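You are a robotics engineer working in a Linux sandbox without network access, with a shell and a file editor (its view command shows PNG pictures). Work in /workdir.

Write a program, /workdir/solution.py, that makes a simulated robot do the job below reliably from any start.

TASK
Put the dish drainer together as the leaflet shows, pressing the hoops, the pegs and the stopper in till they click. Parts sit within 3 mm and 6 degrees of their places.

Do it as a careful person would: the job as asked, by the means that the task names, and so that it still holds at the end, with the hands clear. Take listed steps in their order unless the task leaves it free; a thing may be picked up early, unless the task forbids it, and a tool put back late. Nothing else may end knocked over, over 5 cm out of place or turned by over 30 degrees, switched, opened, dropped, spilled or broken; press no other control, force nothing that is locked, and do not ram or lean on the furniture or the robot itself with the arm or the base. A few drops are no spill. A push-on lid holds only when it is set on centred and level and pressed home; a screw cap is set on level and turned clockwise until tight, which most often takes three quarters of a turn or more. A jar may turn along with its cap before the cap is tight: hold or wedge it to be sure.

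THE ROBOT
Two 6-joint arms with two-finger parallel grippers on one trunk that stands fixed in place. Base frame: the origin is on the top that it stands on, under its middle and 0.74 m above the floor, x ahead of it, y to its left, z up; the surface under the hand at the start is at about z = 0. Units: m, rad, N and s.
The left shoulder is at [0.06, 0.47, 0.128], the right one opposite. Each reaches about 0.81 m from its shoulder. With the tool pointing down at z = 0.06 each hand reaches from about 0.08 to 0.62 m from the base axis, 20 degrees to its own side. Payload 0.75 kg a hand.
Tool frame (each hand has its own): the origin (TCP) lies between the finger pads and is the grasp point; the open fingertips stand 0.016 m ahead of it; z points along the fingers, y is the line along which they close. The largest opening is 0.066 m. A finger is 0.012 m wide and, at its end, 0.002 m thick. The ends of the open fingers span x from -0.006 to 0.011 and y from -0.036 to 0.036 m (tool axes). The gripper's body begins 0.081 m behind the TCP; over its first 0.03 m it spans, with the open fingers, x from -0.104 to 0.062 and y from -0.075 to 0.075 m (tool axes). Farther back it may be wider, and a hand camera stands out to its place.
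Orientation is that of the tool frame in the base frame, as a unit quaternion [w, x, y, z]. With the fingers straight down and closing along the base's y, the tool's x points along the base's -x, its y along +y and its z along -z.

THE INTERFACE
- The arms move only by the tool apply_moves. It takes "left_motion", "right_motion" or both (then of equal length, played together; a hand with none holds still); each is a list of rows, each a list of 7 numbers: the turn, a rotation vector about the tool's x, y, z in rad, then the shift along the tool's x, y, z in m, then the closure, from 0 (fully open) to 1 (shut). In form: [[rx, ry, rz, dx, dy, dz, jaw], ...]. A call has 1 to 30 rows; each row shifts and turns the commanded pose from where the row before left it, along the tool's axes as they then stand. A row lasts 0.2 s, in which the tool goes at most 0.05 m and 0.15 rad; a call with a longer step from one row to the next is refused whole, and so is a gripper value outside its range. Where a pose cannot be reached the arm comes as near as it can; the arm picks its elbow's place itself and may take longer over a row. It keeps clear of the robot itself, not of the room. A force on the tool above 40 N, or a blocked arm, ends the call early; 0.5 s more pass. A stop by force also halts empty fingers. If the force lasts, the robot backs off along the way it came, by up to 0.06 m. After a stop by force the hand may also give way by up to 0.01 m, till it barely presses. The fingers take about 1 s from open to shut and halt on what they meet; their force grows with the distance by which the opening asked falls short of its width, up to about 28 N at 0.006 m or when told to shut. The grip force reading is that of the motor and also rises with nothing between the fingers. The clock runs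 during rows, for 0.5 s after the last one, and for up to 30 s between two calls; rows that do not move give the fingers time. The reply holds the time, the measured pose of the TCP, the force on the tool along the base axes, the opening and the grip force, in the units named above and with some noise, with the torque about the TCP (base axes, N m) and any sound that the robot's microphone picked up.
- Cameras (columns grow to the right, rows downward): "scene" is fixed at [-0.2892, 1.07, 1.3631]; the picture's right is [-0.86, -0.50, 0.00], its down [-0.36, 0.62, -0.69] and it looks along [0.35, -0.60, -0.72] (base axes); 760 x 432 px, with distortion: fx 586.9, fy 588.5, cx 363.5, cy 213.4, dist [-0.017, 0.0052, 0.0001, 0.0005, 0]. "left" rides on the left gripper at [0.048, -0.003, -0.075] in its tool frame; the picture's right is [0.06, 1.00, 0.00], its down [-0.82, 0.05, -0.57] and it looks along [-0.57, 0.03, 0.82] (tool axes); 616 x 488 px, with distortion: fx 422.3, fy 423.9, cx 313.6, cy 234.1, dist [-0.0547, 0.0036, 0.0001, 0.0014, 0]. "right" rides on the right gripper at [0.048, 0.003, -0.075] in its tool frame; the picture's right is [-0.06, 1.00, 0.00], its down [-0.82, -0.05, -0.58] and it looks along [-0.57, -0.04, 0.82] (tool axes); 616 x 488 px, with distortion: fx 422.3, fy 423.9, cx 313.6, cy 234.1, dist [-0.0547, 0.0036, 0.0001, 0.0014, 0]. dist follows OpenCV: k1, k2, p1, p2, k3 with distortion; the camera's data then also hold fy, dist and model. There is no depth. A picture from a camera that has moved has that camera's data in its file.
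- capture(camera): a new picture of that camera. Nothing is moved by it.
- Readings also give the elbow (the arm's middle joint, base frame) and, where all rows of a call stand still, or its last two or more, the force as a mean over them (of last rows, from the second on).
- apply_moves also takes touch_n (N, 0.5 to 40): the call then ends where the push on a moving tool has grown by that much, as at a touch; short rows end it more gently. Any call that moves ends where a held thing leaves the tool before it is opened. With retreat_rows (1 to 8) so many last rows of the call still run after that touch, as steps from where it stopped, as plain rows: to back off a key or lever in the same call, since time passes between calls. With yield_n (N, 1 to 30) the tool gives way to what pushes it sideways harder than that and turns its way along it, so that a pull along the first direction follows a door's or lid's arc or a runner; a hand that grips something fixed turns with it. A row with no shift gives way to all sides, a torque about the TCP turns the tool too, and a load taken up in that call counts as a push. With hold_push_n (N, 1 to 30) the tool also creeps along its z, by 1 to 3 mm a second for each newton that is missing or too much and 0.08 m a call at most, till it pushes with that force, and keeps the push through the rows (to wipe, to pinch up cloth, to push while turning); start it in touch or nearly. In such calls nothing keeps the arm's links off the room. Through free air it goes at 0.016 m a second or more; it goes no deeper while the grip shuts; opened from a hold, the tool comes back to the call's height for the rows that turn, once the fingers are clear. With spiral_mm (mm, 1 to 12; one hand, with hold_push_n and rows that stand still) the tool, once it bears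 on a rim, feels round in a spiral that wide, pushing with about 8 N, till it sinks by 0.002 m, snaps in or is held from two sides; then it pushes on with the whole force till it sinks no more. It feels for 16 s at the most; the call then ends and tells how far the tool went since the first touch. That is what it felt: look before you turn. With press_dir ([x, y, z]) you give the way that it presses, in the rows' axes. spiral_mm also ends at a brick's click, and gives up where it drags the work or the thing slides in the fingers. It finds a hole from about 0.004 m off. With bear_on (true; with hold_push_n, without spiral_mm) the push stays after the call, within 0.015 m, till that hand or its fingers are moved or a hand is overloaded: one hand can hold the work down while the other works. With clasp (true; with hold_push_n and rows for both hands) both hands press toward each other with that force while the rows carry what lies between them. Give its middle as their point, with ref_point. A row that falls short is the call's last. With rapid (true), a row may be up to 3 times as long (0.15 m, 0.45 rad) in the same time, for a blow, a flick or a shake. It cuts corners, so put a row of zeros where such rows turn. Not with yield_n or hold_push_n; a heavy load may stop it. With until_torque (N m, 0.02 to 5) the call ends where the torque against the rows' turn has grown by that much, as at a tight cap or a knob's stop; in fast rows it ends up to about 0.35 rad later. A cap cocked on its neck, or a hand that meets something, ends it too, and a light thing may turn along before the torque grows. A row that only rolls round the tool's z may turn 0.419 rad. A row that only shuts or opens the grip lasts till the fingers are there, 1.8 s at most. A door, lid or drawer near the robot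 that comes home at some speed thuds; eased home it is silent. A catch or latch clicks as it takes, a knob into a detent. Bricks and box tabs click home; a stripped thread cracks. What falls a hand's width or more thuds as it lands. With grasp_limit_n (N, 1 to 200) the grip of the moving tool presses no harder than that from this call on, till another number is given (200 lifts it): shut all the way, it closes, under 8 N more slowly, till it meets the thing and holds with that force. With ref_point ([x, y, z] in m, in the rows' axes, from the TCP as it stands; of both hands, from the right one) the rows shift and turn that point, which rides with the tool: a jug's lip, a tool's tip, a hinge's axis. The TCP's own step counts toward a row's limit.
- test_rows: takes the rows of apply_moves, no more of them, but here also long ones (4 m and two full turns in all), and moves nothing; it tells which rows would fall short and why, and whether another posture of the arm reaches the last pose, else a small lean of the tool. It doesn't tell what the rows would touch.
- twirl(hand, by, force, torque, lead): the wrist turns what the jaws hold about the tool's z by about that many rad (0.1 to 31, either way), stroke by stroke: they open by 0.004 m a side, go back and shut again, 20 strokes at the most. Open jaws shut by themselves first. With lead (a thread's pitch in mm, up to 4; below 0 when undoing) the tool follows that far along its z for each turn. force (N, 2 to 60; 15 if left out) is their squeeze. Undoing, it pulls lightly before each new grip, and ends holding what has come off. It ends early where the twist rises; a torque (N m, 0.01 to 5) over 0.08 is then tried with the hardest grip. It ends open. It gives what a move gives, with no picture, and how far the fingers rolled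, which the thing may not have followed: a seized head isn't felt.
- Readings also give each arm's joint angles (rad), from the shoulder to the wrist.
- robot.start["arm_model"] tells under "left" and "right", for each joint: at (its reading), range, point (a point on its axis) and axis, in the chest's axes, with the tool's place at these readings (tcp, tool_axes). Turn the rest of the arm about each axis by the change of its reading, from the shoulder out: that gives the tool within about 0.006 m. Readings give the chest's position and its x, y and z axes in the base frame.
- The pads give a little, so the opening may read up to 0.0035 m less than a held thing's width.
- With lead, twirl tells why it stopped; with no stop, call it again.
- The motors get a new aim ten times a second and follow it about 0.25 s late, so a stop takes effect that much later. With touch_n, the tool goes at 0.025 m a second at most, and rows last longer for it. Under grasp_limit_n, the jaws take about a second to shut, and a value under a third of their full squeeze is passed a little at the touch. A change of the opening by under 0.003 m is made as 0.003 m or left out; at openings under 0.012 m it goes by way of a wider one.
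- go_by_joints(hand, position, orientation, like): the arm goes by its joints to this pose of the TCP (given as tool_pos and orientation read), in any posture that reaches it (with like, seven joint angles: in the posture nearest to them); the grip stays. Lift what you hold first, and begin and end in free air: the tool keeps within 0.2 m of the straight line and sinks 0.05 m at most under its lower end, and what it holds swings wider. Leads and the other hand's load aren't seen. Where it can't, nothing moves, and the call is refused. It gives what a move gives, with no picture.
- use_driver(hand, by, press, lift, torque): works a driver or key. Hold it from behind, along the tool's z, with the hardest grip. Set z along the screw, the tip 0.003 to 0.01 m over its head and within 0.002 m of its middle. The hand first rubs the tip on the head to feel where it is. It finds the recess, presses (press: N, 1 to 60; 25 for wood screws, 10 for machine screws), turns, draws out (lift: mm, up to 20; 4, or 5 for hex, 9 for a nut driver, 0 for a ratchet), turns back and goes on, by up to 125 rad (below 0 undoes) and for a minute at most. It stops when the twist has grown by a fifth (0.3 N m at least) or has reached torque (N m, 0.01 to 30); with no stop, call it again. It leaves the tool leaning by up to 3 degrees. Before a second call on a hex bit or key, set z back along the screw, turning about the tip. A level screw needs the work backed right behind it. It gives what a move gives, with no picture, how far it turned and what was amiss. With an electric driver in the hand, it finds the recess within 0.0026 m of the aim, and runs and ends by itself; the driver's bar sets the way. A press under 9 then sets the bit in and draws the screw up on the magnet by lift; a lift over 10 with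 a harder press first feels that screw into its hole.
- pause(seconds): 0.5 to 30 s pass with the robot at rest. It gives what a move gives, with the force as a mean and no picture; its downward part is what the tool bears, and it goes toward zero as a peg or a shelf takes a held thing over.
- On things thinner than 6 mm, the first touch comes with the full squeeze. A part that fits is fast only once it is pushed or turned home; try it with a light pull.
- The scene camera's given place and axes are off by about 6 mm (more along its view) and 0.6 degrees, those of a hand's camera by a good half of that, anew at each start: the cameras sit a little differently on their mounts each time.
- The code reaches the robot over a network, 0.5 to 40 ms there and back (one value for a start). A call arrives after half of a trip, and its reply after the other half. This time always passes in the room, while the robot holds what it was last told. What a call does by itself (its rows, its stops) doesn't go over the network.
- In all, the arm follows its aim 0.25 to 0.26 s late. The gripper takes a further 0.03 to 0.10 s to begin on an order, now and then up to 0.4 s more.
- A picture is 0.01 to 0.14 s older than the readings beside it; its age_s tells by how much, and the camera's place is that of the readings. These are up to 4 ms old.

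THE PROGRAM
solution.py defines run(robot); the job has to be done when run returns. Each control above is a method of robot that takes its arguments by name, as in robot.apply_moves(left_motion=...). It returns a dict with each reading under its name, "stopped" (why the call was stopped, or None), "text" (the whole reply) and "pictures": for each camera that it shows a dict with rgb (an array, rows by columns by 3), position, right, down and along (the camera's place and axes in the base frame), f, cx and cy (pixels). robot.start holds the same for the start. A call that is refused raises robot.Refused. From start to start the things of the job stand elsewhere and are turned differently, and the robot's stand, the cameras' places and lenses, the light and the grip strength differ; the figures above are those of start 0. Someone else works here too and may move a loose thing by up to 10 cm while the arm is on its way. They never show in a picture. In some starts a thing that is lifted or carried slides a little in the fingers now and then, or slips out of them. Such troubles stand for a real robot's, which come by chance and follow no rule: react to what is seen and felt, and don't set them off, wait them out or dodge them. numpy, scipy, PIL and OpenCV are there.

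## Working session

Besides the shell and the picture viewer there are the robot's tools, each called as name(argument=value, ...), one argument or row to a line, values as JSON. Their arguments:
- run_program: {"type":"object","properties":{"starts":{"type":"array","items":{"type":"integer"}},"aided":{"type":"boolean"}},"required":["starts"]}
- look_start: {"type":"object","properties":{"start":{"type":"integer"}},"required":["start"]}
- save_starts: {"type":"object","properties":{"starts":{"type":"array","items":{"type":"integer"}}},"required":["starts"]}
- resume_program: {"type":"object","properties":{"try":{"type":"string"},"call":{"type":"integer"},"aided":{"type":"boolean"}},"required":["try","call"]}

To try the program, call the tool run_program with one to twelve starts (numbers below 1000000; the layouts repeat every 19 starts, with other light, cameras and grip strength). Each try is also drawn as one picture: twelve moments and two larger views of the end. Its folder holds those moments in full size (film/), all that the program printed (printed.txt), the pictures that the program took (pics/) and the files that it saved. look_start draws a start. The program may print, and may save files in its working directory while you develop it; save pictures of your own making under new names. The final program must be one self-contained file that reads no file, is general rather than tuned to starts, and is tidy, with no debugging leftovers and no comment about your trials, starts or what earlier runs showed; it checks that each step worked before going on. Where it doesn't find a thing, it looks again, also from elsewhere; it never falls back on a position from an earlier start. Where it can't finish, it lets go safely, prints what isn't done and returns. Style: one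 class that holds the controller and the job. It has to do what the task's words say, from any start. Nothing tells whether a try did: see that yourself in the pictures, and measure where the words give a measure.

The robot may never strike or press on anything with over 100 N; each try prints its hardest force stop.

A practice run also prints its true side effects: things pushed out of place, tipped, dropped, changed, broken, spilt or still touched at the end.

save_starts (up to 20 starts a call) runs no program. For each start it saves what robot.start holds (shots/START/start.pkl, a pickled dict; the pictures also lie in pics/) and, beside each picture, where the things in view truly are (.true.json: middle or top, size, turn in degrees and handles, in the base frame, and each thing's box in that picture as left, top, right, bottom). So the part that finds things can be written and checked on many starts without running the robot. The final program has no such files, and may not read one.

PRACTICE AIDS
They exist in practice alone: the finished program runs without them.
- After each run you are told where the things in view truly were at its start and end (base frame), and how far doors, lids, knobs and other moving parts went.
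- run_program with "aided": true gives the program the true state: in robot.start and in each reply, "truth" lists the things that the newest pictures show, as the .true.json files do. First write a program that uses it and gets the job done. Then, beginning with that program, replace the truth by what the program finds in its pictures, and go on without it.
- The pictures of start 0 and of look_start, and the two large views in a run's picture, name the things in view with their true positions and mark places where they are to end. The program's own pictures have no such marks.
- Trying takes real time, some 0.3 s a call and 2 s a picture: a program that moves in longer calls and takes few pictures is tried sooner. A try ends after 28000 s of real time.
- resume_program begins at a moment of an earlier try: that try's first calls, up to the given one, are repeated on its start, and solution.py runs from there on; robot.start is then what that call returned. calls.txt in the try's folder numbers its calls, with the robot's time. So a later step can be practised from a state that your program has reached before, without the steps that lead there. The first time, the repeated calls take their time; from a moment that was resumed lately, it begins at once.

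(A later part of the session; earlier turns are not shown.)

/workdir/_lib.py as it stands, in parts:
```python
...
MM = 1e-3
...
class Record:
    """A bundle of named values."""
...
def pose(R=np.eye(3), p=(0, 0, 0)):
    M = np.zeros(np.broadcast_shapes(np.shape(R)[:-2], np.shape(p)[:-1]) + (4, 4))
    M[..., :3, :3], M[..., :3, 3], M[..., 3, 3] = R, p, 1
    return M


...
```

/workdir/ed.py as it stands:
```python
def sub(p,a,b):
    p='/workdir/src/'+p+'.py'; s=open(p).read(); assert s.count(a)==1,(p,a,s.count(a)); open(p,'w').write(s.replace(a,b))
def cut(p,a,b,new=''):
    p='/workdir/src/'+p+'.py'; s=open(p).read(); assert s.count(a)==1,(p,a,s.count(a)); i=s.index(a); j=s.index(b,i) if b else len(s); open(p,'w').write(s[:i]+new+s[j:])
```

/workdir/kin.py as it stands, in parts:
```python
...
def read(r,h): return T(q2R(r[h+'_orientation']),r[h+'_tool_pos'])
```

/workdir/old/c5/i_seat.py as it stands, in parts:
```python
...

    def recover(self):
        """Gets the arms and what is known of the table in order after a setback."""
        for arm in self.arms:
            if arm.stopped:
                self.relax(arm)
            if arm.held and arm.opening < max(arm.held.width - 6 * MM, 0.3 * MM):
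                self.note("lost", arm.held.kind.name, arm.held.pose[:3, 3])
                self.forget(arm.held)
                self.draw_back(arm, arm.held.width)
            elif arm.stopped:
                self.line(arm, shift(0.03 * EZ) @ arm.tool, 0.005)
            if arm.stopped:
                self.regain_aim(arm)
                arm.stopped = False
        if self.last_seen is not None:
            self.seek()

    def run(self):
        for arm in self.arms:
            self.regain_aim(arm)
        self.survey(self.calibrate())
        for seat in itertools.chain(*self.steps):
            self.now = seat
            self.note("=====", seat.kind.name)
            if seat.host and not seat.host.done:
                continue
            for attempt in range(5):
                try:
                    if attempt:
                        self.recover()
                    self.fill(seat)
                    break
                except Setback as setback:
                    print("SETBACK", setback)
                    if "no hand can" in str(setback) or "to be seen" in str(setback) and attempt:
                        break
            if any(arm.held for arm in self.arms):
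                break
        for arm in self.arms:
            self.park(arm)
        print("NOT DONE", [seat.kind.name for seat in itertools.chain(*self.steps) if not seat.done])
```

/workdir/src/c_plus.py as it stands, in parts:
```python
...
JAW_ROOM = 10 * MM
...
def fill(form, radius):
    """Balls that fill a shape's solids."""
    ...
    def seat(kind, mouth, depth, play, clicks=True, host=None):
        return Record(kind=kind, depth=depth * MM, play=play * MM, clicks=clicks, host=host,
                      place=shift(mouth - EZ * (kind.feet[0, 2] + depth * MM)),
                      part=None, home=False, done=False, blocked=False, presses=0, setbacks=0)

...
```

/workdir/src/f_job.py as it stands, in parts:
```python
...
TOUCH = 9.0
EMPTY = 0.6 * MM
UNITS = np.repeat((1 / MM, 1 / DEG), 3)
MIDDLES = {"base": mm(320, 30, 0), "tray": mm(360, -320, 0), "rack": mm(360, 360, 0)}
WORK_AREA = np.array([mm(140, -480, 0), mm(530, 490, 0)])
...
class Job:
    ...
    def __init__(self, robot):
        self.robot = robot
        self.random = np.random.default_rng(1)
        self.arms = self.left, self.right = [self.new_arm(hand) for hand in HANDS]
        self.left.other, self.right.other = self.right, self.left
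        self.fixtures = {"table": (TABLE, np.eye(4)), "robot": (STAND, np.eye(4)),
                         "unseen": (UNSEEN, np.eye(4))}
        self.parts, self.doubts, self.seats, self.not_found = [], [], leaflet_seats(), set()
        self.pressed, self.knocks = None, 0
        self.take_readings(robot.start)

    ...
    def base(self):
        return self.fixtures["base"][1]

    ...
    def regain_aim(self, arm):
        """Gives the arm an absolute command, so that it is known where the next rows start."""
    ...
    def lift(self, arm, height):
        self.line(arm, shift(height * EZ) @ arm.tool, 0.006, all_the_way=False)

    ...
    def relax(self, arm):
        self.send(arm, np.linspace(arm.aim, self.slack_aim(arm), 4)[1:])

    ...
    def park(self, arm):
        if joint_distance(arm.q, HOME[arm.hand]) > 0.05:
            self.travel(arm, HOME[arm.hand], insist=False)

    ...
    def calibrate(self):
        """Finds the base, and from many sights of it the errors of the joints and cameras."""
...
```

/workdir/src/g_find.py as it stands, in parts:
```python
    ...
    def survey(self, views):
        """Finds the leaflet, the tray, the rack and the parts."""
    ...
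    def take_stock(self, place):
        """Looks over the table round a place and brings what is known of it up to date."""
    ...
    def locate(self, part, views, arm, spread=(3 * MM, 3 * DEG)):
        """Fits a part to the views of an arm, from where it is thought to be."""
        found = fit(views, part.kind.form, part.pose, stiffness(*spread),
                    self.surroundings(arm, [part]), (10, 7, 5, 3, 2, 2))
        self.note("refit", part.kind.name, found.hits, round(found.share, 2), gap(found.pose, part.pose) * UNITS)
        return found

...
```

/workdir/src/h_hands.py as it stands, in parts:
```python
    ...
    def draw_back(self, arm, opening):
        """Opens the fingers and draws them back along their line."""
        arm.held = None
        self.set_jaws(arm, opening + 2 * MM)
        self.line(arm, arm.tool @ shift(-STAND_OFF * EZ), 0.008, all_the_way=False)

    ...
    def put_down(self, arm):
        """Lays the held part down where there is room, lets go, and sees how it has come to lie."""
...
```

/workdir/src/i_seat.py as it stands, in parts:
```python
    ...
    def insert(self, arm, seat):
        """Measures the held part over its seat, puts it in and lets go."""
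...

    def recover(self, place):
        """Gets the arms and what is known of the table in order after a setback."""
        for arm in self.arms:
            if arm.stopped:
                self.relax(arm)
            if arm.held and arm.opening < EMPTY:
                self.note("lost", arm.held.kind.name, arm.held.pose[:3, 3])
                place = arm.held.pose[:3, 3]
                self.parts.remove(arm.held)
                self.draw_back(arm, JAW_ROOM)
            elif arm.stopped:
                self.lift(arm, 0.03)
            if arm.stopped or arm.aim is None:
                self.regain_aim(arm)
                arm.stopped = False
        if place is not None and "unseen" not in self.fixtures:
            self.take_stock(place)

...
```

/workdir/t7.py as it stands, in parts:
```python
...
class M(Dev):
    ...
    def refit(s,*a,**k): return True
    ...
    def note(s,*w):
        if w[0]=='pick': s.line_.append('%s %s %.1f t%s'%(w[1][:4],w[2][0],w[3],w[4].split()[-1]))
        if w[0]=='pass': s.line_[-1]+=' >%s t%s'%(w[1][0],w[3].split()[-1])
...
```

```bash
cd /workdir && cat src/c_parts.py src/c_plus.py && cat t8.py t7.py mock.py
```

```text
# ------------------------------------------------------------------ the kit
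# The base's frame: x along its rails toward the pockets, y toward the pegs, z up; its origin
# lies BASE_LEVEL over the table. A part's frame lies in its middle, with z up when it is seated.

BASE_LEVEL = 2 * MM
PEG_SOCKETS = [mm(-145 + 66 * i, 85, 31.7) for i in range(4)]
HOOP_SOCKETS = [mm(-150 + 35 * i, -50, 30.7) for i in range(7)]
DRAIN = mm(135, 93, 13.3)
POCKETS = [mm(133.3, 13, 5), mm(133.3, -77.2, 5)]
POCKET_TOP = 36 * MM
BASE_HALF = mm(180, 130)


def socket(top, foot, radius, bore, n):
    return (tube(np.r_[top[:2], foot], top - mm(0, 0, 2), radius)
            + ring(top, radius, n + 4, 1, GREY) + ring(top - mm(0, 0, 1.3), bore, n, -1, GREY))


def base_shape():
    items = []
    for first, last, y in ((-167.1, 75.1, 85), (-165, 75, 0), (-165, 75, -100)):
        centre, half = mm((first + last) / 2, y, 0), mm((last - first) / 2, 7.45)
        items += box(centre - np.r_[half, 0], centre + np.r_[half, 16.8 * MM])
        items += frame(centre + mm(0, 0, 16.8), half, (28, 2), -1, GREY, EZ)
        items += frame(centre + mm(0, 0, 5.2), half, (28, 2), -1, GREY, -EZ)
    for top in PEG_SOCKETS:
        items += socket(top, 16 * MM, 7.3 * MM, 4.12 * MM, 12)
    for top, side in itertools.product(HOOP_SOCKETS, (50, -50)):
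        items += socket(top + mm(0, side, 0), 16 * MM, 6.9 * MM, 3.07 * MM, 10)
    items += socket(DRAIN, 0, 14.5 * MM, 9.03 * MM, 20)
    for floor in POCKETS:
        items += walls(floor, mm(30.9, 39.5), POCKET_TOP - floor[2], 2 * MM)
        items += frame(floor + mm(0, 0, 31), mm(30.9, 39.5), (8, 10), -1, GREY, EZ)
        items += frame(floor + mm(0, 0, 0.2), mm(30.9, 39.5), (8, 10), -1, GREY, -EZ)
        items += frame(floor + mm(0, 0, 0.2), mm(28.9, 37.5), (8, 10), 1, GREY)
    items += frame(mm(0, 0, 22), mm(177.4, 127.3), (24, 18), -1, GREY, cut=20 * MM)
    items += walls(mm(0, 0, 0), BASE_HALF, 21.5 * MM, 2.2 * MM)
    return shape(items + box(np.r_[-BASE_HALF, 0], np.r_[BASE_HALF, 4.5 * MM]))


def drum(low, high, radius, n, m, inside, tint):
    """An upright cylinder with n points on each side and m round each end."""
    low, high = mm(0, 0, low), mm(0, 0, high)
    return (bar(low + mm(0, 0, 0.3), high - mm(0, 0, 0.3), radius * MM, n, inside, tint)
            + ring(low, radius * MM, m, inside, tint, -EZ)
            + ring(high, radius * MM, m, inside, tint, EZ))


def block(lo, hi, n, inside, tint, bevel=0.0):
    return box(lo, hi) + outline(lo, hi, n, inside, tint, bevel)


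def peg_shape():
    return shape(drum(-38, 49.5, 6.55, 18, 12, 1, WHITE) + drum(49.5, 52.5, 4.7, 0, 8, 1, WHITE)
                 + drum(-52.5, -38, 3.9, 3, 8, 1, WHITE), plain=True)


def hoop_shape(height, tint):
    top, turn = height / 2 - 6, np.linspace(0, np.pi / 2, 5)
    items = block(mm(-6, -27.2, top - 6), mm(6, 27.2, top + 6), (3, 10, 3), 1, tint, 0.45 * MM)
    for side in (1, -1):
        corner = mm(0, 36, top - 14) + 14 * MM * np.c_[0 * turn, np.cos(turn), np.sin(turn)]
        wire = np.vstack([mm(0, 50, -height / 2), corner, mm(0, 27.2, top)]) * (1, side, 1)
        for a, b in zip(wire, wire[1:]):
            items += bar(a, b, 2.68 * MM, int(length(b - a) / 0.005), -1, GREY)
    return shape(items, plain=True)


def holder_shape():
    half, rim, corner = mm(27.1, 36.1), mm(0, 0, 46.9), 4.5 * MM
    items = walls(mm(0, 0, -47.2), half, 94.4 * MM, 3 * MM, 3 * MM)
    items += box(mm(-24, -33, -47.2), mm(24, 33, -44.5))
    for side in (1, -1):
        items += frame(side * rim, half - 0.3 * MM, (8, 10), 1, WHITE, side * EZ, corner)
    items += frame(rim, half - 3 * MM, (8, 10), 1, WHITE, cut=3 * MM)
    for x, y in itertools.product((1, -1), (1, -1)):
        axis = np.r_[(half - corner) * (x, y), 0]
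        for way in (EZ, -EZ):
            items += points(between(axis - rim, axis + rim, 12), way, x * EX, y * EY, 1, WHITE, corner)
        items += box(mm(20 * x, 2.5 * y, -44.5), mm(24 * x, 8.3 * y, 47.2))
        items += frame(mm(22 * x, 5.4 * y, 47.1), mm(2, 2.9), (1, 2), 1, GREY)
    return shape(items)


def divider_shape():
    return shape(block(mm(-23.3, -1.6, -57), mm(23.3, 1.6, 33.2), (8, 1, 16), 1, TEAL, 0.1 * MM)
                 + block(mm(-14.5, -4, 35), mm(14.5, 4, 57), (8, 2, 6), 1, TEAL, 0.4 * MM),
                 plain=True)


def stopper_shape():
    return shape(drum(-15.5, -6.8, 8.75, 3, 16, 1, RED) + drum(-6.8, -3.6, 13.7, 1, 28, 1, RED)
                 + drum(-3.6, 17, 6.85, 6, 16, 1, RED), plain=True)


def board_shape(half, collars, radius, height, more=()):
    items = block(np.r_[-half, 0], np.r_[half, BOARD_TOP], (24, 18, 0), 1, WOOD)
    for x, y in collars:
        items += tube(mm(x, y, 9), mm(x, y, height), radius * MM)
        items += ring(mm(x, y, height), radius * MM, 6, 1, GREY)
    return shape(items + list(more))


def leaflet_shape():
    """The leaning leaflet with the space behind it; its frame lies at the middle of its foot."""
    lean, items = pose(about(1, 28.8 * DEG), mm(0, 0, 3)), []
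    corners = at(lean, mm(0, -210, 0, 0, 210, 0, 0, 210, 300, 0, -210, 300).reshape(-1, 3))
    for a, b in zip(corners, np.roll(corners, -1, 0)):
        items += points(between(a, b, 30), unit(b - a), np.cross(unit(b - a), lean[:3, 0]), 0, 1, WHITE)
    return shape(items + [("solid", (lean @ shift(mm(40, 0, 150)), mm(40, 210, 150), False))]
                 + box(mm(165, -900, 0), mm(400, 900, 900)))


BOARD_TOP = 8.7 * MM
BASE = base_shape()
LEAFLET = leaflet_shape()
TRAY = board_shape(mm(150, 115), [(x, 88) for x in range(-110, 56, 55)], 10, 21,
                   box(mm(-107, -55, 9), mm(-93, -15, 24)) + box(mm(-37, -55, 9), mm(-23, -15, 24)))
RACK = board_shape(mm(160, 85), itertools.product(range(-135, 136, 45), (50, -50)), 8, 31)
TABLE = shape(box(mm(-300, -900, -100), mm(900, 900, 0)))
STAND = shape(tube(mm(0, 0, 0), mm(0, 0, 900), 50 * MM)
              + tube(mm(60, 470, 0), mm(60, 470, 25), 120 * MM)
              + tube(mm(60, 470, 0), mm(60, 470, 160), 70 * MM)
              + tube(mm(60, -470, 0), mm(60, -470, 25), 120 * MM)
              + tube(mm(60, -470, 0), mm(60, -470, 160), 70 * MM))
UNSEEN = shape(box(mm(120, -550, 0), mm(700, 550, 135)) + box(mm(520, -350, 0), mm(800, 350, 300)))
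FORMS = {"base": BASE, "tray": TRAY, "rack": RACK}


def unseen_beside(base):
    """The space round the base that may be taken up before it has been looked at."""
    corners = at(base, np.array([(x, y, 0) for x in (-1, 1) for y in (-1, 1)]) * np.r_[BASE_HALF, 0])
    (_, right, _), (far, left, _) = corners.min(0), corners.max(0) + 0.015
    return shape(box(np.array([0.12, left, 0]), mm(700, 550, 135))
                 + box(mm(120, -550, 0), np.array([0.7, right - 0.015, 0.125]))
                 + box(np.array([far, -0.35, 0]), mm(800, 350, 135))
                 + box(np.array([far + 0.06, -0.35, 0]), mm(800, 350, 300)))


# ------------------------------------------------------------------ grips and seats

JAW_ROOM = 10 * MM
STAND_OFF = 0.055


def grips(width, spots, closing, approach, tilts, depths=(0,), cost=0.0, setting=0.0):
    """Ways to hold a part, in its frame: the pads close on a spot that lies `depth` (mm) ahead
    of the grasp point, with the approach tilted about the closing line. `setting` is what it
    costs more to seat the part by that grip."""
    found = []
    for spot, tilt, depth, side in itertools.product(spots, tilts, depths, (1, -1)):
        y, z = side * closing, rot(closing * tilt * DEG) @ approach
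        tool = pose(np.c_[np.cross(y, z), y, z], mm(*spot) - z * depth * MM) @ shift(mm(-1.5, 0, 0))
        found.append((tool, width * MM, cost + 0.03 * abs(depth), setting))
    return found


def fill(form, radius):
    """Balls that fill a shape's solids."""
    balls = []
    for M, half in zip(form.poses, form.half):
        axes = [np.linspace(radius - h, h - radius, int(h / radius + 1.4)) if h > radius else [0]
                for h in half]
        balls += [np.r_[at(M, np.array(p)), radius] for p in itertools.product(*axes)]
    return np.array(balls)


def grip_set(form, tools, widths, costs, setting, extras=(0,), leeway=6 * MM):
    """Those grips whose fingers get round the part, each widened by the least extra that it
    needs. The shut fingers may read up to `leeway` less than a grip's width."""
    reaching = tools[:, None] @ shift(np.outer((0, -0.01, -0.025), EZ))
    spans = widths + np.array(extras)[:, None] * MM
    fits = np.array([solid_gaps(form, placed(reaching, hand_balls(span + 5 * MM)[:, None])).min((1, 2))
                     for span in spans]) > 0.5 * MM
    widths = np.min(spans, 0, where=fits, initial=np.inf)
    free = widths < OPEN - 5 * MM
    return Record(tools=tools[free], widths=widths[free], costs=costs[free], setting=setting[free],
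                  openings=np.minimum(widths[free] + JAW_ROOM, OPEN), leeway=leeway)


def skewed(kind, skew):
    """A kind's grips turned about their approach; they are good only for moving a part."""
    own = kind.grips
    return grip_set(kind.form, own.tools @ pose(about(2, skew)), own.widths, own.costs,
                    own.setting + np.inf, range(0, 31, 5), OPEN)


def part_kind(name, form, balls, symmetry, feet, tops, ways):
    """`feet` are the points that enter the seat first, `tops` those where it may be pressed."""
    outward = rot(np.random.default_rng(0).normal(0, 2, (300, 3)))[:, 0]
    skin = np.union1d(np.argmax(outward @ balls[:, :3].T, 1), np.linspace(0, len(balls) - 1, 12).astype(int))
    tint = form.edges[0, 13]
    return Record(name=name, form=form, balls=balls, skin=balls[skin], tint=tint,
                  patch=form.edges[form.edges[:, 13] == tint, :3],
                  size=length(form.edges[:, :3]).max(), feet=mm(*feet).reshape(-1, 3),
                  tops=mm(*tops).reshape(-1, 3),
                  turns=pose(about(2, np.arange(symmetry) * 2 * np.pi / symmetry)),
                  grips=grip_set(form, *(np.array(column) for column in zip(*ways))), passes={})


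def peg_kind():
    form, tilts = peg_shape(), (0, 15, 30, 45, 60, 75, 90, 110, 135)
    return part_kind("peg", form, fill(form, 6.6 * MM), 18, (0, 0, -52.5), (0, 0, 52.5),
                     grips(13, [(0, 0, 40)], EY, -EZ, tilts)
                     + grips(13, [(0, 0, 15), (0, 0, -10)], EY, -EZ, tilts[2:], (0,), 0.05, 0.1)
                     + grips(13, [(0, 0, -28)], EY, -EZ, (60, 90, 120, 150), (0,), 0.1, np.inf)
                     + grips(13, [(0, 0, z) for z in (38, 10, -22)], EY, -EZ, range(45, 136, 15),
                             (10.5,), 0, 0.2))


def hoop_kind(name, height, tint):
    form, top, tilts = hoop_shape(height, tint), height / 2 - 6, range(-75, 76, 15)
    return part_kind(name, form, fill(form, 5 * MM), 2, (0, 50, -height / 2, 0, -50, -height / 2),
                     [c for y in (0, 20, -20) for c in (0, y, height / 2)],
                     grips(12, [(0, 0, top)], EX, -EZ, tilts, (2, 9))
                     + grips(12, [(0, 19, top)], EX, -EZ, range(-90, 46, 15), (2,), 0.15, np.inf)
                     + grips(12, [(0, -19, top)], EX, -EZ, range(-45, 91, 15), (2,), 0.15, np.inf)
                     + grips(5.4, [(0, 50, 0)], EX, -EY, range(-30, 61, 30), (3,), 0.6, np.inf)
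                     + grips(12, [(0, y, top) for y in (0, 18, -18)], EZ, EX, range(-45, 46, 15),
                             (11,), 0.1, np.inf))


def holder_kind():
    feet = [c for x in (27, -27) for y in (36, -36) for c in (x, y, -47.5)]
    solid = shape(box(mm(-27, -36, -47.5), mm(27, 36, 47.5)))
    return part_kind("holder", holder_shape(), fill(solid, 11 * MM), 2, feet, (),
                     grips(54, [(0, 0, 28)], EX, -EZ, range(-75, 76, 15))
                     + grips(54, [(0, 20, 28), (0, 20, 0), (0, 20, -28)], EX, -EY,
                             range(-45, 76, 15), (0,), 0.15, 0.1)
                     + grips(3, [(0, 34.5, 38)], EY, -EZ, range(-45, 46, 15), (0, 6), 0.5, 0.2))


def divider_kind():
    form = divider_shape()
    return part_kind("divider", form, fill(form, 5 * MM), 2, (23.3, 0, -57, -23.3, 0, -57), (0, 0, 57),
                     grips(8, [(0, 0, 47)], EY, -EZ, range(-75, 76, 15), (5,))
                     + grips(3.2, [(12, 0, z) for z in (12, -15, -42)], EY, -EX, range(-45, 46, 15),
                             (2,), 0.2, np.inf)
                     + grips(29, [(0, 0, 46)], EX, EY, range(-45, 46, 15), (12.5,), 0.1, np.inf))


def stopper_kind():
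    return part_kind("stopper", stopper_shape(), mm(0, 0, -6, 15, 0, 0, 10, 10).reshape(-1, 4), 18,
                     (0, 0, -17), (0, 0, 17),
                     grips(13.7, [(0, 0, 9)], EY, -EZ, range(0, 126, 15), (0, 4, 7, 10))
                     + grips(27.5, [(0, 0, -5)], EY, -EZ, range(0, 181, 15), (5, 10), 0.1, np.inf)
                     + grips(27.5, [(0, 0, -9)], EY, -EZ, range(60, 121, 15), (5, 10), 0.15, np.inf)
                     + grips(34, [(0, 0, 0)], EZ, EX, (0,), (9, 12), 0.3, np.inf))


PEG, HOLDER, DIVIDER, STOPPER = peg_kind(), holder_kind(), divider_kind(), stopper_kind()
HOOPS = LOW_HOOP, TALL_HOOP = hoop_kind("low hoop", 82, ORANGE), hoop_kind("tall hoop", 122, TEAL)
KINDS = HOLDER, STOPPER, TALL_HOOP, LOW_HOOP, DIVIDER, PEG

# Where parts wait on the tray and on the rack.
STANDS = {"tray": [(PEG, upright(*mm(x, 88, 61.5), 0)) for x in range(-110, 56, 55)]
          + [(DIVIDER, upright(*mm(x, -35, 66), 90 * DEG)) for x in (-100, -30)],
          "rack": [(kind, upright(*mm(x, 0, z), 0)) for x in range(-135, 136, 45)
                   for kind, z in ((LOW_HOOP, 50), (TALL_HOOP, 70))]}


def leaflet_seats():
    """The seats in the leaflet's order. A seat has a mouth, where the part's feet enter, and a
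    depth by which they sink; a divider's seat lies in the frame of the holder that takes it."""
    def seat(kind, mouth, depth, play, clicks=True, host=None):
        return Record(kind=kind, depth=depth * MM, play=play * MM, clicks=clicks, host=host,
                      place=shift(mouth - EZ * (kind.feet[0, 2] + depth * MM)),
                      part=None, home=False, done=False, blocked=False, presses=0, setbacks=0)

    holders = [seat(HOLDER, floor + mm(0, 0, 31), 31, 0.8, False) for floor in POCKETS]
    return ([seat(STOPPER, DRAIN, 10, 0.6)] + [seat(PEG, top, 14, 0.6) for top in PEG_SOCKETS]
            + [seat(LOW_HOOP, top, 14, 0.8) for top in HOOP_SOCKETS[3:]]
            + [seat(TALL_HOOP, top, 14, 0.8) for top in HOOP_SOCKETS[:3]] + holders
            + [seat(DIVIDER, mm(0, 0, 47.5), 92, 0.45, False, holder) for holder in holders])


def fingertip_poses():
    """Poses of the shut hand that press down on the origin with the tips of its fingers."""
    leans = [(np.eye(3), (2.5, 0, 16))]
    for tilt, side in itertools.product((15, 30, 45), (1, -1)):
        leans += [(about(0, side * tilt * DEG), (2.5, side * 2, 16)),
                  (about(1, side * tilt * DEG), (2.5 - side * 5, 0, 16))]
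    return np.concatenate([pose(about(2, np.arange(0, 360, 20) * DEG) @ DOWN @ R) @ shift(-mm(*tip))
                           for R, tip in leans])


FINGERTIPS = fingertip_poses()


def passing_costs(kind, tool, width):
    """For each turn of a part and each grip, what it costs the other hand to take the part that
    way from a hand at `tool`."""
    key = tool.round(4).tobytes()
    if key not in kind.passes:
        takers = kind.turns[:, None] @ kind.grips.tools
        costs = np.full(takers.shape[:2], np.inf)
        t, g = np.nonzero(takers[..., :3, 2] @ tool[:3, 2] < np.cos(62 * DEG))
        giver = placed(tool, hand_balls(width + JAW_ROOM / 2))
        gaps = ball_gaps(placed(takers[t, g], hand_balls(kind.grips.openings[g])), giver)
        fingers, body = np.split(gaps, [2 * len(FINGER_BALLS)], 1)
        gaps = np.minimum(fingers.min(1), body.min(1) - 6 * MM)
        costs[t, g] = np.where(gaps > 1.5 * MM, 1 + 0.8 * np.exp(-gaps / 0.006), np.inf)
        kind.passes[key] = costs + kind.grips.costs
    return kind.passes[key]
from t7 import *
LAG_BY_LEVER*=0
class N(M):
    def note(s,*w):
        if w[0] in('pick','pass','fingertips','blocked','SETBACK','DEAD END'): print(s.robot.n,*w,flush=True)
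    def anchor(s,v,*a): v.astray=False
    def look(s,arm): return moved_view(arm.view,arm.tool@arm.mount)
    def press_home(s,seat):
        s.w=0
        try: super().press_home(seat)
        except Setback: seat.home=True
    def press(s,arm,seat,*a):
        if arm.held: s.line(arm,s.tool_over(arm,seat,0),.004); seat.home=s.random.random()<.8
        return False
    def put_down(s,arm):
        p=arm.held; s.back=p; super().put_down(arm); print('put down',p.pose[:3,3],p.pose[:3,2])
    def take_stock(s,place):
        if getattr(s,'back',None): s.parts.append(s.back); s.back=None
        s.scan(s.free_arm_at(place),place,.14,4)
    def calibrate(s): pass
    def survey(s,v): pass
if __name__=='__main__':
  for k in map(int,sys.argv[1:]):
    job=setup(k,N); t=time.time()
    job.loose(STOPPER)[0].pose=job.fixtures['tray'][1]@pose(turn_onto(EZ,unit(np.array([.85,-.4,-.35]))),mm(-60.3,-52,21.9))
    job.run(); print(job.robot.n,time.time()-t,__import__('resource').getrusage(0).ru_maxrss//1024)
from mock import *
exec(open('dev/rec.py').read())
LAG*=0
TR=pickle.load(open('truth19.pkl','rb'))
NAMES={'glass peg':PEG,'low plate hoop':LOW_HOOP,'tall plate hoop':TALL_HOOP,'cutlery holder':HOLDER,'cutlery divider':DIVIDER}
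def setup(k,cls):
    job=cls(Rec(MockRobot(k))); job.line_=[]; T=TR[k]; rng=np.random.default_rng(k)
    for arm in job.arms: job.regain_aim(arm)
    b=[t for t in T if 'base' in t['name']][0]; job.fixtures['base']=BASE,upright(*b['centre'][:2],BASE_LEVEL,b['yaw']*DEG); del job.fixtures['unseen']
    far=at(job.base,np.array([(x,y,0) for x in(-1,1) for y in(-1,1)])*np.r_[BASE_HALF,0])[:,0].max()
    job.fixtures['leaflet']=LEAFLET,upright(max(far+.022,.48),b['centre'][1],0,0)
    def row(n): 
        C=np.array(sorted([t['centre'] for t in T if n in t['name']])); return C,np.arctan2(*(C[-1]-C[0])[1::-1])
    C,a=row('peg'); tray=upright(*C[0,:2],0,a)@shift(mm(110,-88,0)); job.fixtures['tray']=TRAY,tray
    C,a=row('hoop'); rack=upright(*C[0,:2],0,a)@shift(mm(135,0,0)); job.fixtures['rack']=RACK,rack
    add=lambda kind,M: job.add_part(kind,M)
    for kind,M in STANDS['tray']: add(kind,tray@M)
    for i in range(7): kind,M=STANDS['rack'][2*i+(i>3)]; add(kind,rack@M)
    H=[t for t in T if 'holder' in t['name']]
    for t in H: add(HOLDER,upright(*t['centre'],t['yaw']*DEG)@pose(about(0,t['tilt']*DEG)))
    for kind,n,z,R in((HOLDER,2-len(H),.057,np.eye(3)),(STOPPER,1,.0215,about(1,110*DEG))):
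        while n:
            M=tray@shift((rng.uniform(-.13,.16),rng.uniform(-.1,.1),z))@pose(about(2,rng.uniform(0,7))@R)
            if solid_gaps(gather([(p.kind.form,p.pose) for p in job.parts]),placed(M,kind.balls)).min()>.008: add(kind,M); n-=1
    return job
class M(Dev):
    w=0
    def route(s,arm,goal,around):
        w=super().route(arm,goal,around)
        if w is None and 0:
            ld=s.load_of(arm)
            for q in(arm.q,goal):
                S=np.vstack([q,s.stations(arm,q)]); print(tool_at(arm.root,q)[:3,2:].T.ravel(),q,'\n room',joint_room(S),'\n gap',s.clearance(arm,S,around,load=ld)*1e3)
        return w
    def refit(s,*a,**k): return True
    def look(s,arm): return arm.view
    def set_jaws(s,arm,w,**o): super().set_jaws(arm,w or s.w,**o)
    def take(s,arm,part,grips,grip): s.w=grips.widths[grip]; super().take(arm,part,grips,grip)
    def note(s,*w):
        if w[0]=='pick': s.line_.append('%s %s %.1f t%s'%(w[1][:4],w[2][0],w[3],w[4].split()[-1]))
        if w[0]=='pass': s.line_[-1]+=' >%s t%s'%(w[1][0],w[3].split()[-1])
if __name__=='__main__':
  for k in map(int,sys.argv[1:]):
    job=setup(k,M); job.line_=[]; t=time.time()
    for step in job.steps:
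        for seat in step:
            free=[p for p in job.parts if p.kind is seat.kind and p.seat is None]; part=free[0]
            try:
                pr=job.prospects(free[0],seat); part,arm,turn,grip=job.best_pick(free,pr); job.pick(part,arm,turn,grip); arm=job.bring(arm,seat,pr)
                job.line(arm,job.tool_over(arm,seat,0)); job.draw_back(arm)
            except Setback as e:
                job.line_.append('!!'+str(e))
                for a in job.arms: a.held=None; job.follow(a,np.linspace(a.q,HOME[a.hand],40))
            part.seat=seat; seat.part=part; part.pose=job.seat_pose(seat)
    print(k,'yaw %.0f'%(yaw_of(job.base)/DEG),'%.0fs'%(time.time()-t),job.robot.n,' | '.join(job.line_),flush=True)
from off import *
class MockRobot:
    Refused=RuntimeError
    def __init__(s,k):
        s.start=pickle.load(open(f'shots/{k}/start.pkl','rb')); s.M={h:read_tool(s.start,h) for h in HANDS}; s.o={h:OPEN for h in HANDS}; s.n=0; s.rows=0
    def reply(s):
        r=dict(stopped=None,text='',t=0); s.n+=1
        for h in HANDS:
            r[h+'_tool_pos']=s.M[h][:3,3]; r[h+'_orientation']=np.roll(Rotation.from_matrix(s.M[h][:3,:3]).as_quat(),1); r[h+'_opening']=s.o[h]; r[h+'_joint angles']=[0]*7; r[h+'_finger_force']=0; r[h+'_wrist_force']=[0,0,0]
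        return r
    def go_by_joints(s,hand,position,orientation,like=None):
        s.M[hand]=pose(Rotation.from_quat(np.roll(orientation,-1)).as_matrix(),position); return s.reply()
    def apply_moves(s,left_motion=(),right_motion=(),**kw):
        for h,rows in zip(HANDS,(left_motion,right_motion)):
            for r in rows:
                assert length(np.array(r[:3]))<=.15 and length(np.array(r[3:6]))<=.05
                s.M[h]=s.M[h]@pose(rot(r[:3]),r[3:6]); s.o[h]=OPEN*(1-r[6]); s.rows+=1
        return s.reply()
    def capture(s,camera):
        p=dict(s.start['pictures'][camera]); C=s.M[camera]@inv(read_tool(s.start,camera))@camera_pose(p)
        p.update(position=C[:3,3],right=C[:3,0],down=C[:3,1],along=C[:3,2]); s.n+=1; return dict(pictures={camera:p})
```

```bash
cd /workdir && cat > /tmp/e1.py <<'EOF'
from ed import *
cut('i_seat','    def recover(self, place):',None,'''    def recover(self):
        """Gets the arms and what is known of the table in order after a setback."""
        for arm in self.arms:
            if arm.stopped:
                self.relax(arm)
            if arm.held and arm.opening < EMPTY:
                self.note("lost", arm.held.kind.name, arm.held.pose[:3, 3])
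                self.unsure = arm.held.pose[:3, 3]
                self.parts.remove(arm.held)
                self.draw_back(arm, JAW_ROOM)
            elif arm.stopped:
                self.knocks += 1
                self.lift(arm, 0.03)
            if arm.stopped or arm.aim is None:
                self.regain_aim(arm)
                arm.stopped = False
        place, self.unsure = self.unsure, None
        if place is not None and "unseen" not in self.fixtures:
            self.take_stock(place)

    def attempt(self, work, tries=3):
        """Does a piece of work, again after a setback, and tells whether it got done."""
        for _ in range(tries):
            try:
                self.recover()
                work()
                return True
            except Setback as setback:
                self.note("SETBACK", setback)
                self.setbacks += 1
                self.unsure = self.unsure if setback.place is None else setback.place
        return False

    def next_seat(self):
        """The first seat in the leaflet's order that can be worked on."""
        return next((seat for seat in self.seats if not seat.done and not seat.blocked
                     and seat.setbacks < 12 and (not seat.host or seat.host.done)), None)

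    def work_on(self):
        """Fills the next seat; one that is out of reach waits till another has been filled."""
        seat, self.pressed = self.next_seat(), None
        if not seat:
            return
        self.now = seat
        self.note("=====", seat.kind.name, self.seats.index(seat))
        try:
            self.fill(seat)
        except DeadEnd as setback:
            self.note("DEAD END", setback)
            seat.blocked = True
        except Setback:
            seat.setbacks += 1
            raise
        else:
            for other in self.seats:
                other.blocked = False

    def assemble(self):
        """Works through the seats, and tells whether it is safe to go on."""
        while self.knocks < MOST_KNOCKS and self.setbacks < MOST_SETBACKS:
            if not self.next_seat():
                return True
            self.attempt(self.work_on, tries=1)
        return False

    def leave(self):
        for arm in self.arms:
            if arm.held:
                self.put_down(arm)
        for arm in self.arms:
            self.park(arm)

    def run(self):
        if self.attempt(lambda: self.survey(self.calibrate())) and self.assemble():
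            self.attempt(lambda: self.take_stock(self.base[:3, 3]))
            self.assemble()
        self.attempt(self.leave)
        undone = [seat.kind.name for seat in self.seats if not seat.done]
        print("Not in place: " + ", ".join(undone) if undone else "The drainer is put together.")
''')
sub('f_job','self.pressed, self.knocks = None, 0','self.pressed, self.unsure, self.knocks, self.setbacks = None, None, 0, 0')
sub('f_job','EMPTY = 0.6 * MM\n','EMPTY = 0.6 * MM\nMOST_KNOCKS, MOST_SETBACKS = 8, 45\n')
EOF
python3 -c "import sys; sys.path.insert(0,'.'); exec(open('/tmp/e1.py').read())"
cat > /tmp/e2.py <<'EOF'
s=open('t7.py').read()
s=s.replace("    def refit(s,*a,**k): return True\n","    def locate(s,part,*a,**k): return Record(pose=part.pose,hits=100,share=.9,shown=110,merit=1e9)\n")
open('t7.py','w').write(s)
EOF
python3 /tmp/e2.py; cat off.py | head -30; cat src/d_vision.py
```

```text
import build,pickle,time,json,sys,glob
from mont import mont
open('/workdir/_lib.py','w').write(build.lib()); exec(compile(build.lib(),'/workdir/_lib.py','exec'))
np.set_printoptions(precision=2,suppress=True,linewidth=200)
def cover_fingers(v,mount,opening,m):
    v.free=np.ones_like(v.free); v.free=covered(v,finger_hulls(v.cam@inv(mount),opening),m).free
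def draw(view,things,z=1.5,around=None,crop=None,mask=True,col=(0,255,0),gamma=1):
    src=view.rgb[:,:,::-1]
    if gamma!=1: src=(255*(src/255.)**gamma).astype(np.uint8)
    im=cv2.resize(src,None,fx=z,fy=z,interpolation=cv2.INTER_CUBIC)
    for form,M in things:
        k=samples(view,form,M,around); P,out,_=edges_from(form,at(inv(M),view.cam[:3,3])); _,uv,n=edge_pixels(view,form,k,M,P[k],out[k])
        for u,m in zip(uv,n):
            t=np.array([-m[1],m[0]])*1.0; a=((u-t+0.5)*z-0.5)*16; b=((u+t+0.5)*z-0.5)*16
            cv2.line(im,tuple(a.astype(int).tolist()),tuple(b.astype(int).tolist()),col,1,cv2.LINE_AA,4)
    if mask:
        cs,_=cv2.findContours(cv2.resize((~view.free).astype(np.uint8),im.shape[1::-1],interpolation=cv2.INTER_NEAREST),cv2.RETR_LIST,cv2.CHAIN_APPROX_SIMPLE); cv2.drawContours(im,cs,-1,(255,0,255),1)
    if crop is not None:
        x,y,w,h=[int(c*z) for c in crop]; x=max(0,min(x,im.shape[1]-w)); y=max(0,min(y,im.shape[0]-h)); im=im[y:y+h,x:x+w]
    return im
def load(path,keep=lambda d:True):
    L=pickle.load(open(path+'/log.pkl','rb')); V=[]; F=[f for f in sorted(glob.glob(path+'/pics/*.png'),key=lambda f:int(f.split('/')[-1].split('_')[0])) if '/000_' not in f]
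    for d,f in zip(L['views'],F):
        if not keep(d): continue
        name,kw,r=L['log'][d['n']-1]; p=r['pictures'][d['hand']]
        if 'rgb' not in p: p=dict(p,rgb=cv2.imread(f)[:,:,::-1].copy())
        v=make_view(p,d['cam']); cover_fingers(v,d['mount'],d['opening'],4)
        v.given=camera_pose(p); v.truth=r.get('truth'); v.__dict__.update({k:x for k,x in d.items() if k!='cam'}); V.append(v)
    L['V']=V; return L
def recal(L,dz=0):


# ------------------------------------------------------------------ pictures

FINGER_HULLS = [mm(-3, 0, 17, 8, 0, 17, -3, 2.5, 17, 8, 2.5, 17,
                   -24, 7, -45, 18, 5, -33, -24, 28, -45, 18, 24, -33),
                mm(18, 5, -31, 18, 29, -31, 25, 5, -41, 25, 30, -41, -24, 7, -45, -24, 28, -45,
                   -18, 7, -62, -18, 30, -62, 21, 7, -62, 21, 30, -62)]
BINS = 16


def camera_pose(picture):
    U, _, V = np.linalg.svd(np.c_[picture["right"], picture["down"], picture["along"]])
    return pose(U @ V, picture["position"])


def make_view(picture, cam):
    """A picture prepared for measuring, with the camera's pose `cam`."""
    rgb = np.asarray(picture["rgb"])
    smooth = cv2.GaussianBlur(rgb.astype(np.float32), (0, 0), 0.7)
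    return Record(rgb=rgb, smooth=smooth, cam=cam,
                  focal=(float(picture["f"]), float(picture.get("fy", picture["f"]))),
                  centre=(float(picture["cx"]), float(picture["cy"])),
                  dist=[float(k) for k in picture.get("dist", np.zeros(5))],
                  size=rgb.shape[1::-1], free=np.ones(rgb.shape[:2], bool))


def moved_view(view, cam):
    return Record(**{**vars(view), "cam": cam})


def pixels(view, x, y, z):
    """Pixels of points in the camera's frame; those behind it fall far outside the picture."""
    k1, k2, p1, p2, k3 = view.dist
    x, y = x / np.maximum(z, 1e-3), y / np.maximum(z, 1e-3)
    r2 = np.minimum(x * x + y * y, 2.0)
    g = 1 + r2 * (k1 + r2 * (k2 + r2 * k3))
    cross = 2 * np.clip(x * y, -1, 1)
    u = (x * g + p1 * cross + p2 * (r2 + 2 * np.minimum(x * x, 2))) * view.focal[0] + view.centre[0]
    v = (y * g + p2 * cross + p1 * (r2 + 2 * np.minimum(y * y, 2))) * view.focal[1] + view.centre[1]
    return np.stack([np.where(z > 5e-3, u, -1e4), v], -1)


def project(view, P):
    return pixels(view, *np.moveaxis((P - view.cam[:3, 3]) @ view.cam[:3, :3], -1, 0))


def in_picture(view, uv, margin=3):
    """Which pixels lie in the picture and are not covered."""
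    u, v = uv[..., 0], uv[..., 1]
    inside = (np.minimum(u, v) > margin) & (u < view.size[0] - 1 - margin) & (v < view.size[1] - 1 - margin)
    return inside & view.free[(v * inside + 0.5).astype(int), (u * inside + 0.5).astype(int)]


def covered(view, hulls, margin):
    """The view without the pixels that these convex bodies, given by their corners, cover."""
    mask = np.zeros(view.free.shape, np.uint8)
    for corners in hulls:
        uv = project(view, corners)
        uv = np.clip(uv[uv[:, 0] > -9e3], -4e3, 4e3)
        if len(uv):
            cv2.fillConvexPoly(mask, cv2.convexHull(uv.round().astype(np.int32)), 1)
    return Record(**{**vars(view), "free": view.free & (cv2.dilate(mask, disc(margin)) == 0)})


def finger_hulls(tool, opening):
    return [at(tool, (piece.reshape(-1, 3) + EY * opening / 2) * (1, side, 1))
            for piece, side in itertools.product(FINGER_HULLS, (1, -1))]


def solid_hulls(solids):
    return at(solids.poses, solids.half[:, None] * list(itertools.product((1, -1), repeat=3)))


def disc(radius):
    return cv2.getStructuringElement(cv2.MORPH_ELLIPSE, (2 * radius + 1,) * 2)


def edge_pixels(view, form, k, M, P, out):
    """Pixels of the edge points and the picture's normals there, toward the brighter side."""
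    R, P = M[..., :3, :3].swapaxes(-1, -2), at(M, P)
    uv = project(view, P)
    normal = unit(project(view, P + 1e-4 * form.edges[k, 3:6] @ R) - uv)[..., ::-1] * (1, -1)
    side = np.sum((project(view, P + 1e-4 * out @ R) - uv) * normal, -1) * form.edges[k, 12]
    return P, uv, normal * np.where(side > 0, -1, 1)[..., None]


def samples(view, form, M, around=None):
    """The numbers of the edge points of a shape at pose M that the view can see."""
    k, P, _ = visible_edges(form, at(inv(M), view.cam[:3, 3]),
                            lambda P: in_picture(view, project(view, at(M, P))))
    if around is not None:
        eye, P = view.cam[:3, 3], at(M, P)
        k = k[~hidden(around, eye, P, 0.5 * MM) & ~behind_balls(around.balls, eye, P)]
    return k


def expect(view, form, k, M):
    """Pixels and normals of some edge points, and how they move as the shape is nudged."""
    P, out, _ = edges_from(form, at(inv(M), view.cam[:3, 3]))
    P, uv, normal = edge_pixels(view, form, k, M, P[k], out[k])
    pull = np.sum((project(view, P + 1e-5 * np.eye(3)[:, None]) - uv) * normal, 2).T / 1e-5
    return uv, normal, np.c_[pull, np.cross(P - M[:3, 3], pull)]


def measure(view, form, k, M, reach):
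    """How far, in pixels, the picture's edges lie from the shape's, and how strong they are."""
    uv, normal, J = expect(view, form, k, M)
    s = np.arange(-reach - 1.5, reach + 1.6, 0.5)
    grid = (uv[:, None, None] + s[:, None] * normal[:, None, None]
            + np.array([-1, 0, 1])[:, None, None] * (normal[:, ::-1] * (1, -1))[:, None, None])
    colours = cv2.remap(view.smooth, grid.reshape(-1, len(s), 2).astype(np.float32), None,
                        cv2.INTER_CUBIC, borderMode=cv2.BORDER_REPLICATE)
    profile = colours.reshape(len(k), 3, len(s), 3).mean(1)
    change = profile[:, 2:] - profile[:, :-2]
    tint = form.edges[k, 13].astype(int)
    slope = np.where(tint[:, None] == WHITE, length(change @ TINTS[[WHITE, GREY]].T),
                     np.einsum("nsc,nc->ns", change, TINTS[tint]))
    before, top, after, s = slope[:, :-2], slope[:, 1:-1], slope[:, 2:], s[2:-2]
    merit = np.minimum(top, 12 + 0.15 * top) * np.exp(-(s / reach) ** 2)
    merit *= (top >= before) & (top > after) & (top > 1.5)
    best = np.arange(len(k)), merit.argmax(1)
    bend = np.minimum(before[best] - 2 * top[best] + after[best], -1e-6)
    found = (merit[best] > 0) & in_picture(view, uv, 1)
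    offset = np.where(found, s[best[1]] + 0.25 * (before[best] - after[best]) / bend, 0)
    return offset, top[best] * found, J * found[:, None]


def fit(views, form, start, prior, around=None, reaches=(8, 5, 3, 2, 2)):
    """Fits a shape's pose to the edges in the views, held toward `start` by the prior. Tells
    how many edge points should show, and how many of them and what share were hit."""
    M = start
    for step, reach in enumerate(reaches):
        if step % 2 == 0:
            seen = [(view, samples(view, form, M, around)) for view in views]
        found = [measure(view, form, k, M, reach) for view, k in seen if len(k)]
        if not found:
            return Record(pose=start, shown=0, hits=0, share=0.0, merit=0.0)
        offset, strength, J = (np.concatenate(column) for column in zip(*found))
        trust, d = np.minimum(strength / 10, 1) ** 2, np.zeros(6)
        for scale in (0.7, 0.4, 0.25, 0.25):
            weight = trust / (1 + ((offset - J @ d) / (scale * reach)) ** 2) ** 2
            info = J.T @ (J * weight[:, None])
            d = np.linalg.solve(info + prior, J.T @ (weight * offset) + prior @ gap(start, M))
        M = nudge(M, d)
    good = (strength > 2.5) & (np.abs(offset - J @ d) < 1)
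    return Record(pose=M, shown=len(good), hits=int(good.sum()), share=good.mean(),
                  merit=good.sum() * good.mean() ** 2)


def edge_maps(view, tint, blur):
    """How much each pixel's surroundings look like an edge of each direction, from 0 to 255."""
    image = cv2.GaussianBlur(view.smooth, (0, 0), 0.9)
    slopes = np.array([[cv2.Sobel(image @ TINTS[mix], cv2.CV_32F, *order) / 8
                        for order in ((1, 0), (0, 1))]
                       for mix in ((WHITE, GREY) if tint == WHITE else (tint,))])
    sizes = np.hypot(slopes[:, 0], slopes[:, 1]) + 1e-3
    gx, gy = np.where(sizes[0] > sizes[-1], slopes[0], slopes[-1]) / sizes.max(0)
    weight = 255 / (1 + ((3.5 if tint <= WOOD else 7) / sizes.max(0)) ** 2) * view.free
    maps = []
    for a in np.arange(BINS // 2 if tint == WHITE else BINS) * 2 * np.pi / BINS:
        along = gx * np.float32(np.cos(a)) + gy * np.float32(np.sin(a))
        along = along * (along if tint == WHITE else np.maximum(along, 0))
        spread = cv2.dilate((along * along * along * weight).astype(np.uint8), disc(blur // 2))
        maps.append(cv2.GaussianBlur(spread, (0, 0), 0.5 * blur))
    return np.array(maps * (BINS // len(maps)))


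def likeness(views, form, blur, most):
    """A function that tells for many poses how well the views bear out `most` of a shape's
    edge points there, from 0 to 1."""
    E = form.edges[np.unique(np.linspace(0, len(form.edges) - 1, most).astype(int))].astype(np.float32)
    P, along, face, other_face, inside, radius = *np.split(E[:, :12].T, 4), E[:, 12], E[:, 14]
    side = np.cross(along, face + other_face, axis=0)
    tints, layer = np.unique(E[:, 13].astype(int), return_inverse=True)
    maps = [np.array([edge_maps(view, tint, blur) for tint in tints]) for view in views]

    def tally(view, edges, poses):
        C = (inv(view.cam) @ poses).astype(np.float32)
        eye = inv(C)[:, :3, 3].astype(np.float32)
        facing, other, sense = (eye @ v - np.sum(P * v, 0) for v in (face, other_face, side))
        spots, tangents = C[:, :3, :3] @ P + C[:, :3, 3:], C[:, :3, :3] @ along
        out = np.cross(spots, tangents, axis=1)
        out *= (np.where((sense > 0) & (radius == 0), -1, 1).astype(np.float32)
                / np.sqrt(np.sum(out * out, 1) + 1e-12))[:, None]
        uv = pixels(view, *np.moveaxis(spots + radius * out, 1, 0))
        counts = in_picture(view, uv) & (facing * other <= 0) & ((sense <= 0) | (radius == 0))
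        u, v = np.moveaxis((uv * counts[..., None] + 0.5).astype(int), -1, 0)
        bins = np.arctan2(-inside * out[:, 1], -inside * out[:, 0]) * (BINS / (2 * np.pi))
        values = edges[layer, np.rint(bins).astype(int) % BINS, v, u]
        return np.array([np.sum(values * counts, 1) / 255, counts.sum(1)])

    def score(poses):
        total, count = np.hstack([sum(tally(*pair, block) for pair in zip(views, maps))
                                  for block in np.array_split(poses, len(poses) * most // 40000 + 1)])
        return total / (count + 0.15 * len(E) * len(views))
    return score


def best_poses(scores, poses, n, apart=0.012, angle=15 * DEG):
    """The n best of the poses that differ from each other."""
    poses, chosen = poses[np.argsort(-scores)[:60 * n]], []
    while len(poses) and len(chosen) < n:
        chosen.append(poses[0].copy())
        alike = np.sum(poses[:, :3, :3] * poses[0, :3, :3], (1, 2)) > 1 + 2 * np.cos(angle)
        poses = poses[~alike | (length(poses[:, :3, 3] - poses[0, :3, 3]) > apart)]
    return np.array(chosen)


def best_fit(views, form, poses, blur, prior, around):
    reaches = (1.5 * blur + 1, 1.5 * blur + 1, blur + 2, blur + 1, 4, 3, 2, 2)
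    return max((fit(views, form, M, prior, around, reaches) for M in poses),
               key=lambda found: found.merit)


def search(views, form, turns, places, blur, prior, around=None, tries=5, most=100):
    """The best fit of a shape that starts from one of these rotations and places."""
    poses = pose(turns[:, None], places).reshape(-1, 4, 4)
    scores = likeness(views, form, blur, most)(poses)
    return best_fit(views, form, best_poses(scores, poses, tries), blur, prior, around)


def hunt(views, kind, poses, around, random):
    """The best fit of a part that is reached from any of these rough poses, as they are moved
    at random toward better likeness in ever sharper pictures."""
    for blur, most, keep in ((9, 40, 400), (5, 80, 80), (3, 160, 24)):
        score = likeness(views, kind.form, blur, most)
        if blur < 9:
            poses = np.concatenate([poses, poses @ pose(about(0, np.pi))])
        poses = best_poses(score(poses), poses, keep, 1.5 * blur * MM, 2.5 * blur * DEG)
        spread = 0.7 * blur * MM * np.repeat((1, 1.6 / kind.size), 3)
        for share in (1, 1, 0.7, 0.7, 0.5, 0.5, 0.3):
            steps = random.normal(size=(16, len(poses), 6)) * spread * share
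            steps[0] = 0
            moved = nudge(np.tile(poses, (16, 1, 1)), steps.reshape(-1, 6))
            poses = moved.reshape(16, -1, 4, 4)[score(moved).reshape(16, -1).argmax(0), range(len(poses))]
    poses = best_poses(score(poses), poses, 8, 3 * MM, 8 * DEG)
    return best_fit(views, kind.form, poses, 3, stiffness(5 * MM, 15 * DEG), around)


def coloured(views, tint, places):
    """For each place, the share of the views that show it in this colour."""
    yes, seen = np.zeros((2, len(places)))
    for view in views:
        uv = project(view, places)
        inside = in_picture(view, uv)
        colours = np.log(view.smooth[tuple(uv[inside].round().astype(int).T[::-1])] + 8)
        (r, g, b), shade = colours.T, colours - np.log(np.percentile(view.rgb[::8, ::8], 85, (0, 1)) + 8)
        yes[inside] += {RED: (r - g > 0.75) & (g - b < 0.5), TEAL: g - r > 0.25,
                        ORANGE: (r - g > 0.3) & (g - b > 0.38) & (r - b > 0.76) & (r > 4.9),
                        WHITE: (shade.min(1) > -0.85) & (np.ptp(shade, axis=1) < 0.3)}[tint]
        seen[inside] += 1
    return yes / (seen + 0.5)


def resting(kind, spots, solids, random):
    """Poses in which a part might come to rest over these spots. It is let down on the solids,
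    upright or turned at random, and unless upright it is tipped the way that it sinks."""
    corner, cell = spots[:, :2].min(0) - 0.1, 4 * MM
    heights = np.zeros((np.ptp(spots[:, :2], axis=0) // cell + 0.21 // cell).astype(int), np.float32)
    for hull in sorted(solid_hulls(solids), key=lambda hull: hull[:, 2].max()):
        if 0 < hull[:, 2].max() < 0.14:
            cells = np.rint((hull[:, :2] - corner) / cell).astype(np.int32)[:, ::-1]
            cv2.fillConvexPoly(heights, cv2.convexHull(cells), float(hull[:, 2].max()))

    def height(R, spots):
        P = R @ kind.skin[:, :3].T
        cells = np.rint((P[:, :2] + (spots[:, :2] - corner)[..., None]) / cell).astype(int)
        return np.max(heights[cells[:, 0], cells[:, 1]] + kind.skin[:, 3] - P[:, 2], 1)

    poses = []
    for n, block in enumerate(np.array_split(spots, len(spots) // 2000 + 4)):
        standing = n % 4 == 0
        R = rot(random.normal(0, 0.08 if standing else 2, block.shape))
        R = R @ about(2, random.uniform(0, 2 * np.pi, len(block)))
        low = height(R, block)
        for step in () if standing else np.geomspace(0.5, 0.04, 14):
            tipped = rot(random.normal(0, step, block.shape) * (1, 1, 0)) @ R
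            lower = height(tipped, block)
            better = lower < low
            R[better], low[better] = tipped[better], lower[better]
        poses.append(pose(R, np.c_[block[:, :2], low]))
    return np.concatenate(poses)


def rough_poses(views, kind, middle, reach, solids, random, n):
    """Where to begin the hunt for a part: a white one wherever it could rest, another
    wherever the views show its colour."""
    if kind.tint == WHITE:
        return resting(kind, middle + random.uniform(-reach, reach, (n, 3)), solids, random)
    places = grid(np.r_[middle[:2], 0.07], (reach, reach, 0.066), 0.004)
    votes = coloured(views, kind.tint, places) ** 8 + 1e-30
    places = places[random.choice(len(places), n, p=votes / votes.sum())]
    own = kind.patch[random.integers(len(kind.patch), size=(2, n))].mean(0)
    poses = pose(rot(random.normal(0, 2, (n, 3))), places) @ shift(-own)
    return poses[(poses[:, 2] @ np.c_[kind.skin[:, :3], np.ones(len(kind.skin))].T).min(1) > -8 * MM]


def believable(views, kind, found, around, hits, share, colour=0.55):
    """Whether a fit has enough edges, is not sunk in other things and, unless the part is
    hollow, has its colour."""
    sunk = solid_gaps(around, placed(found.pose, kind.balls)) < -4 * MM
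    body = at(found.pose, (kind.patch + kind.patch.mean(0)) / 2)
    return (found.hits > hits and found.share > share and sunk.mean() < 0.4
            and (kind is HOLDER or coloured(views, kind.tint, body).mean() > colour))
```

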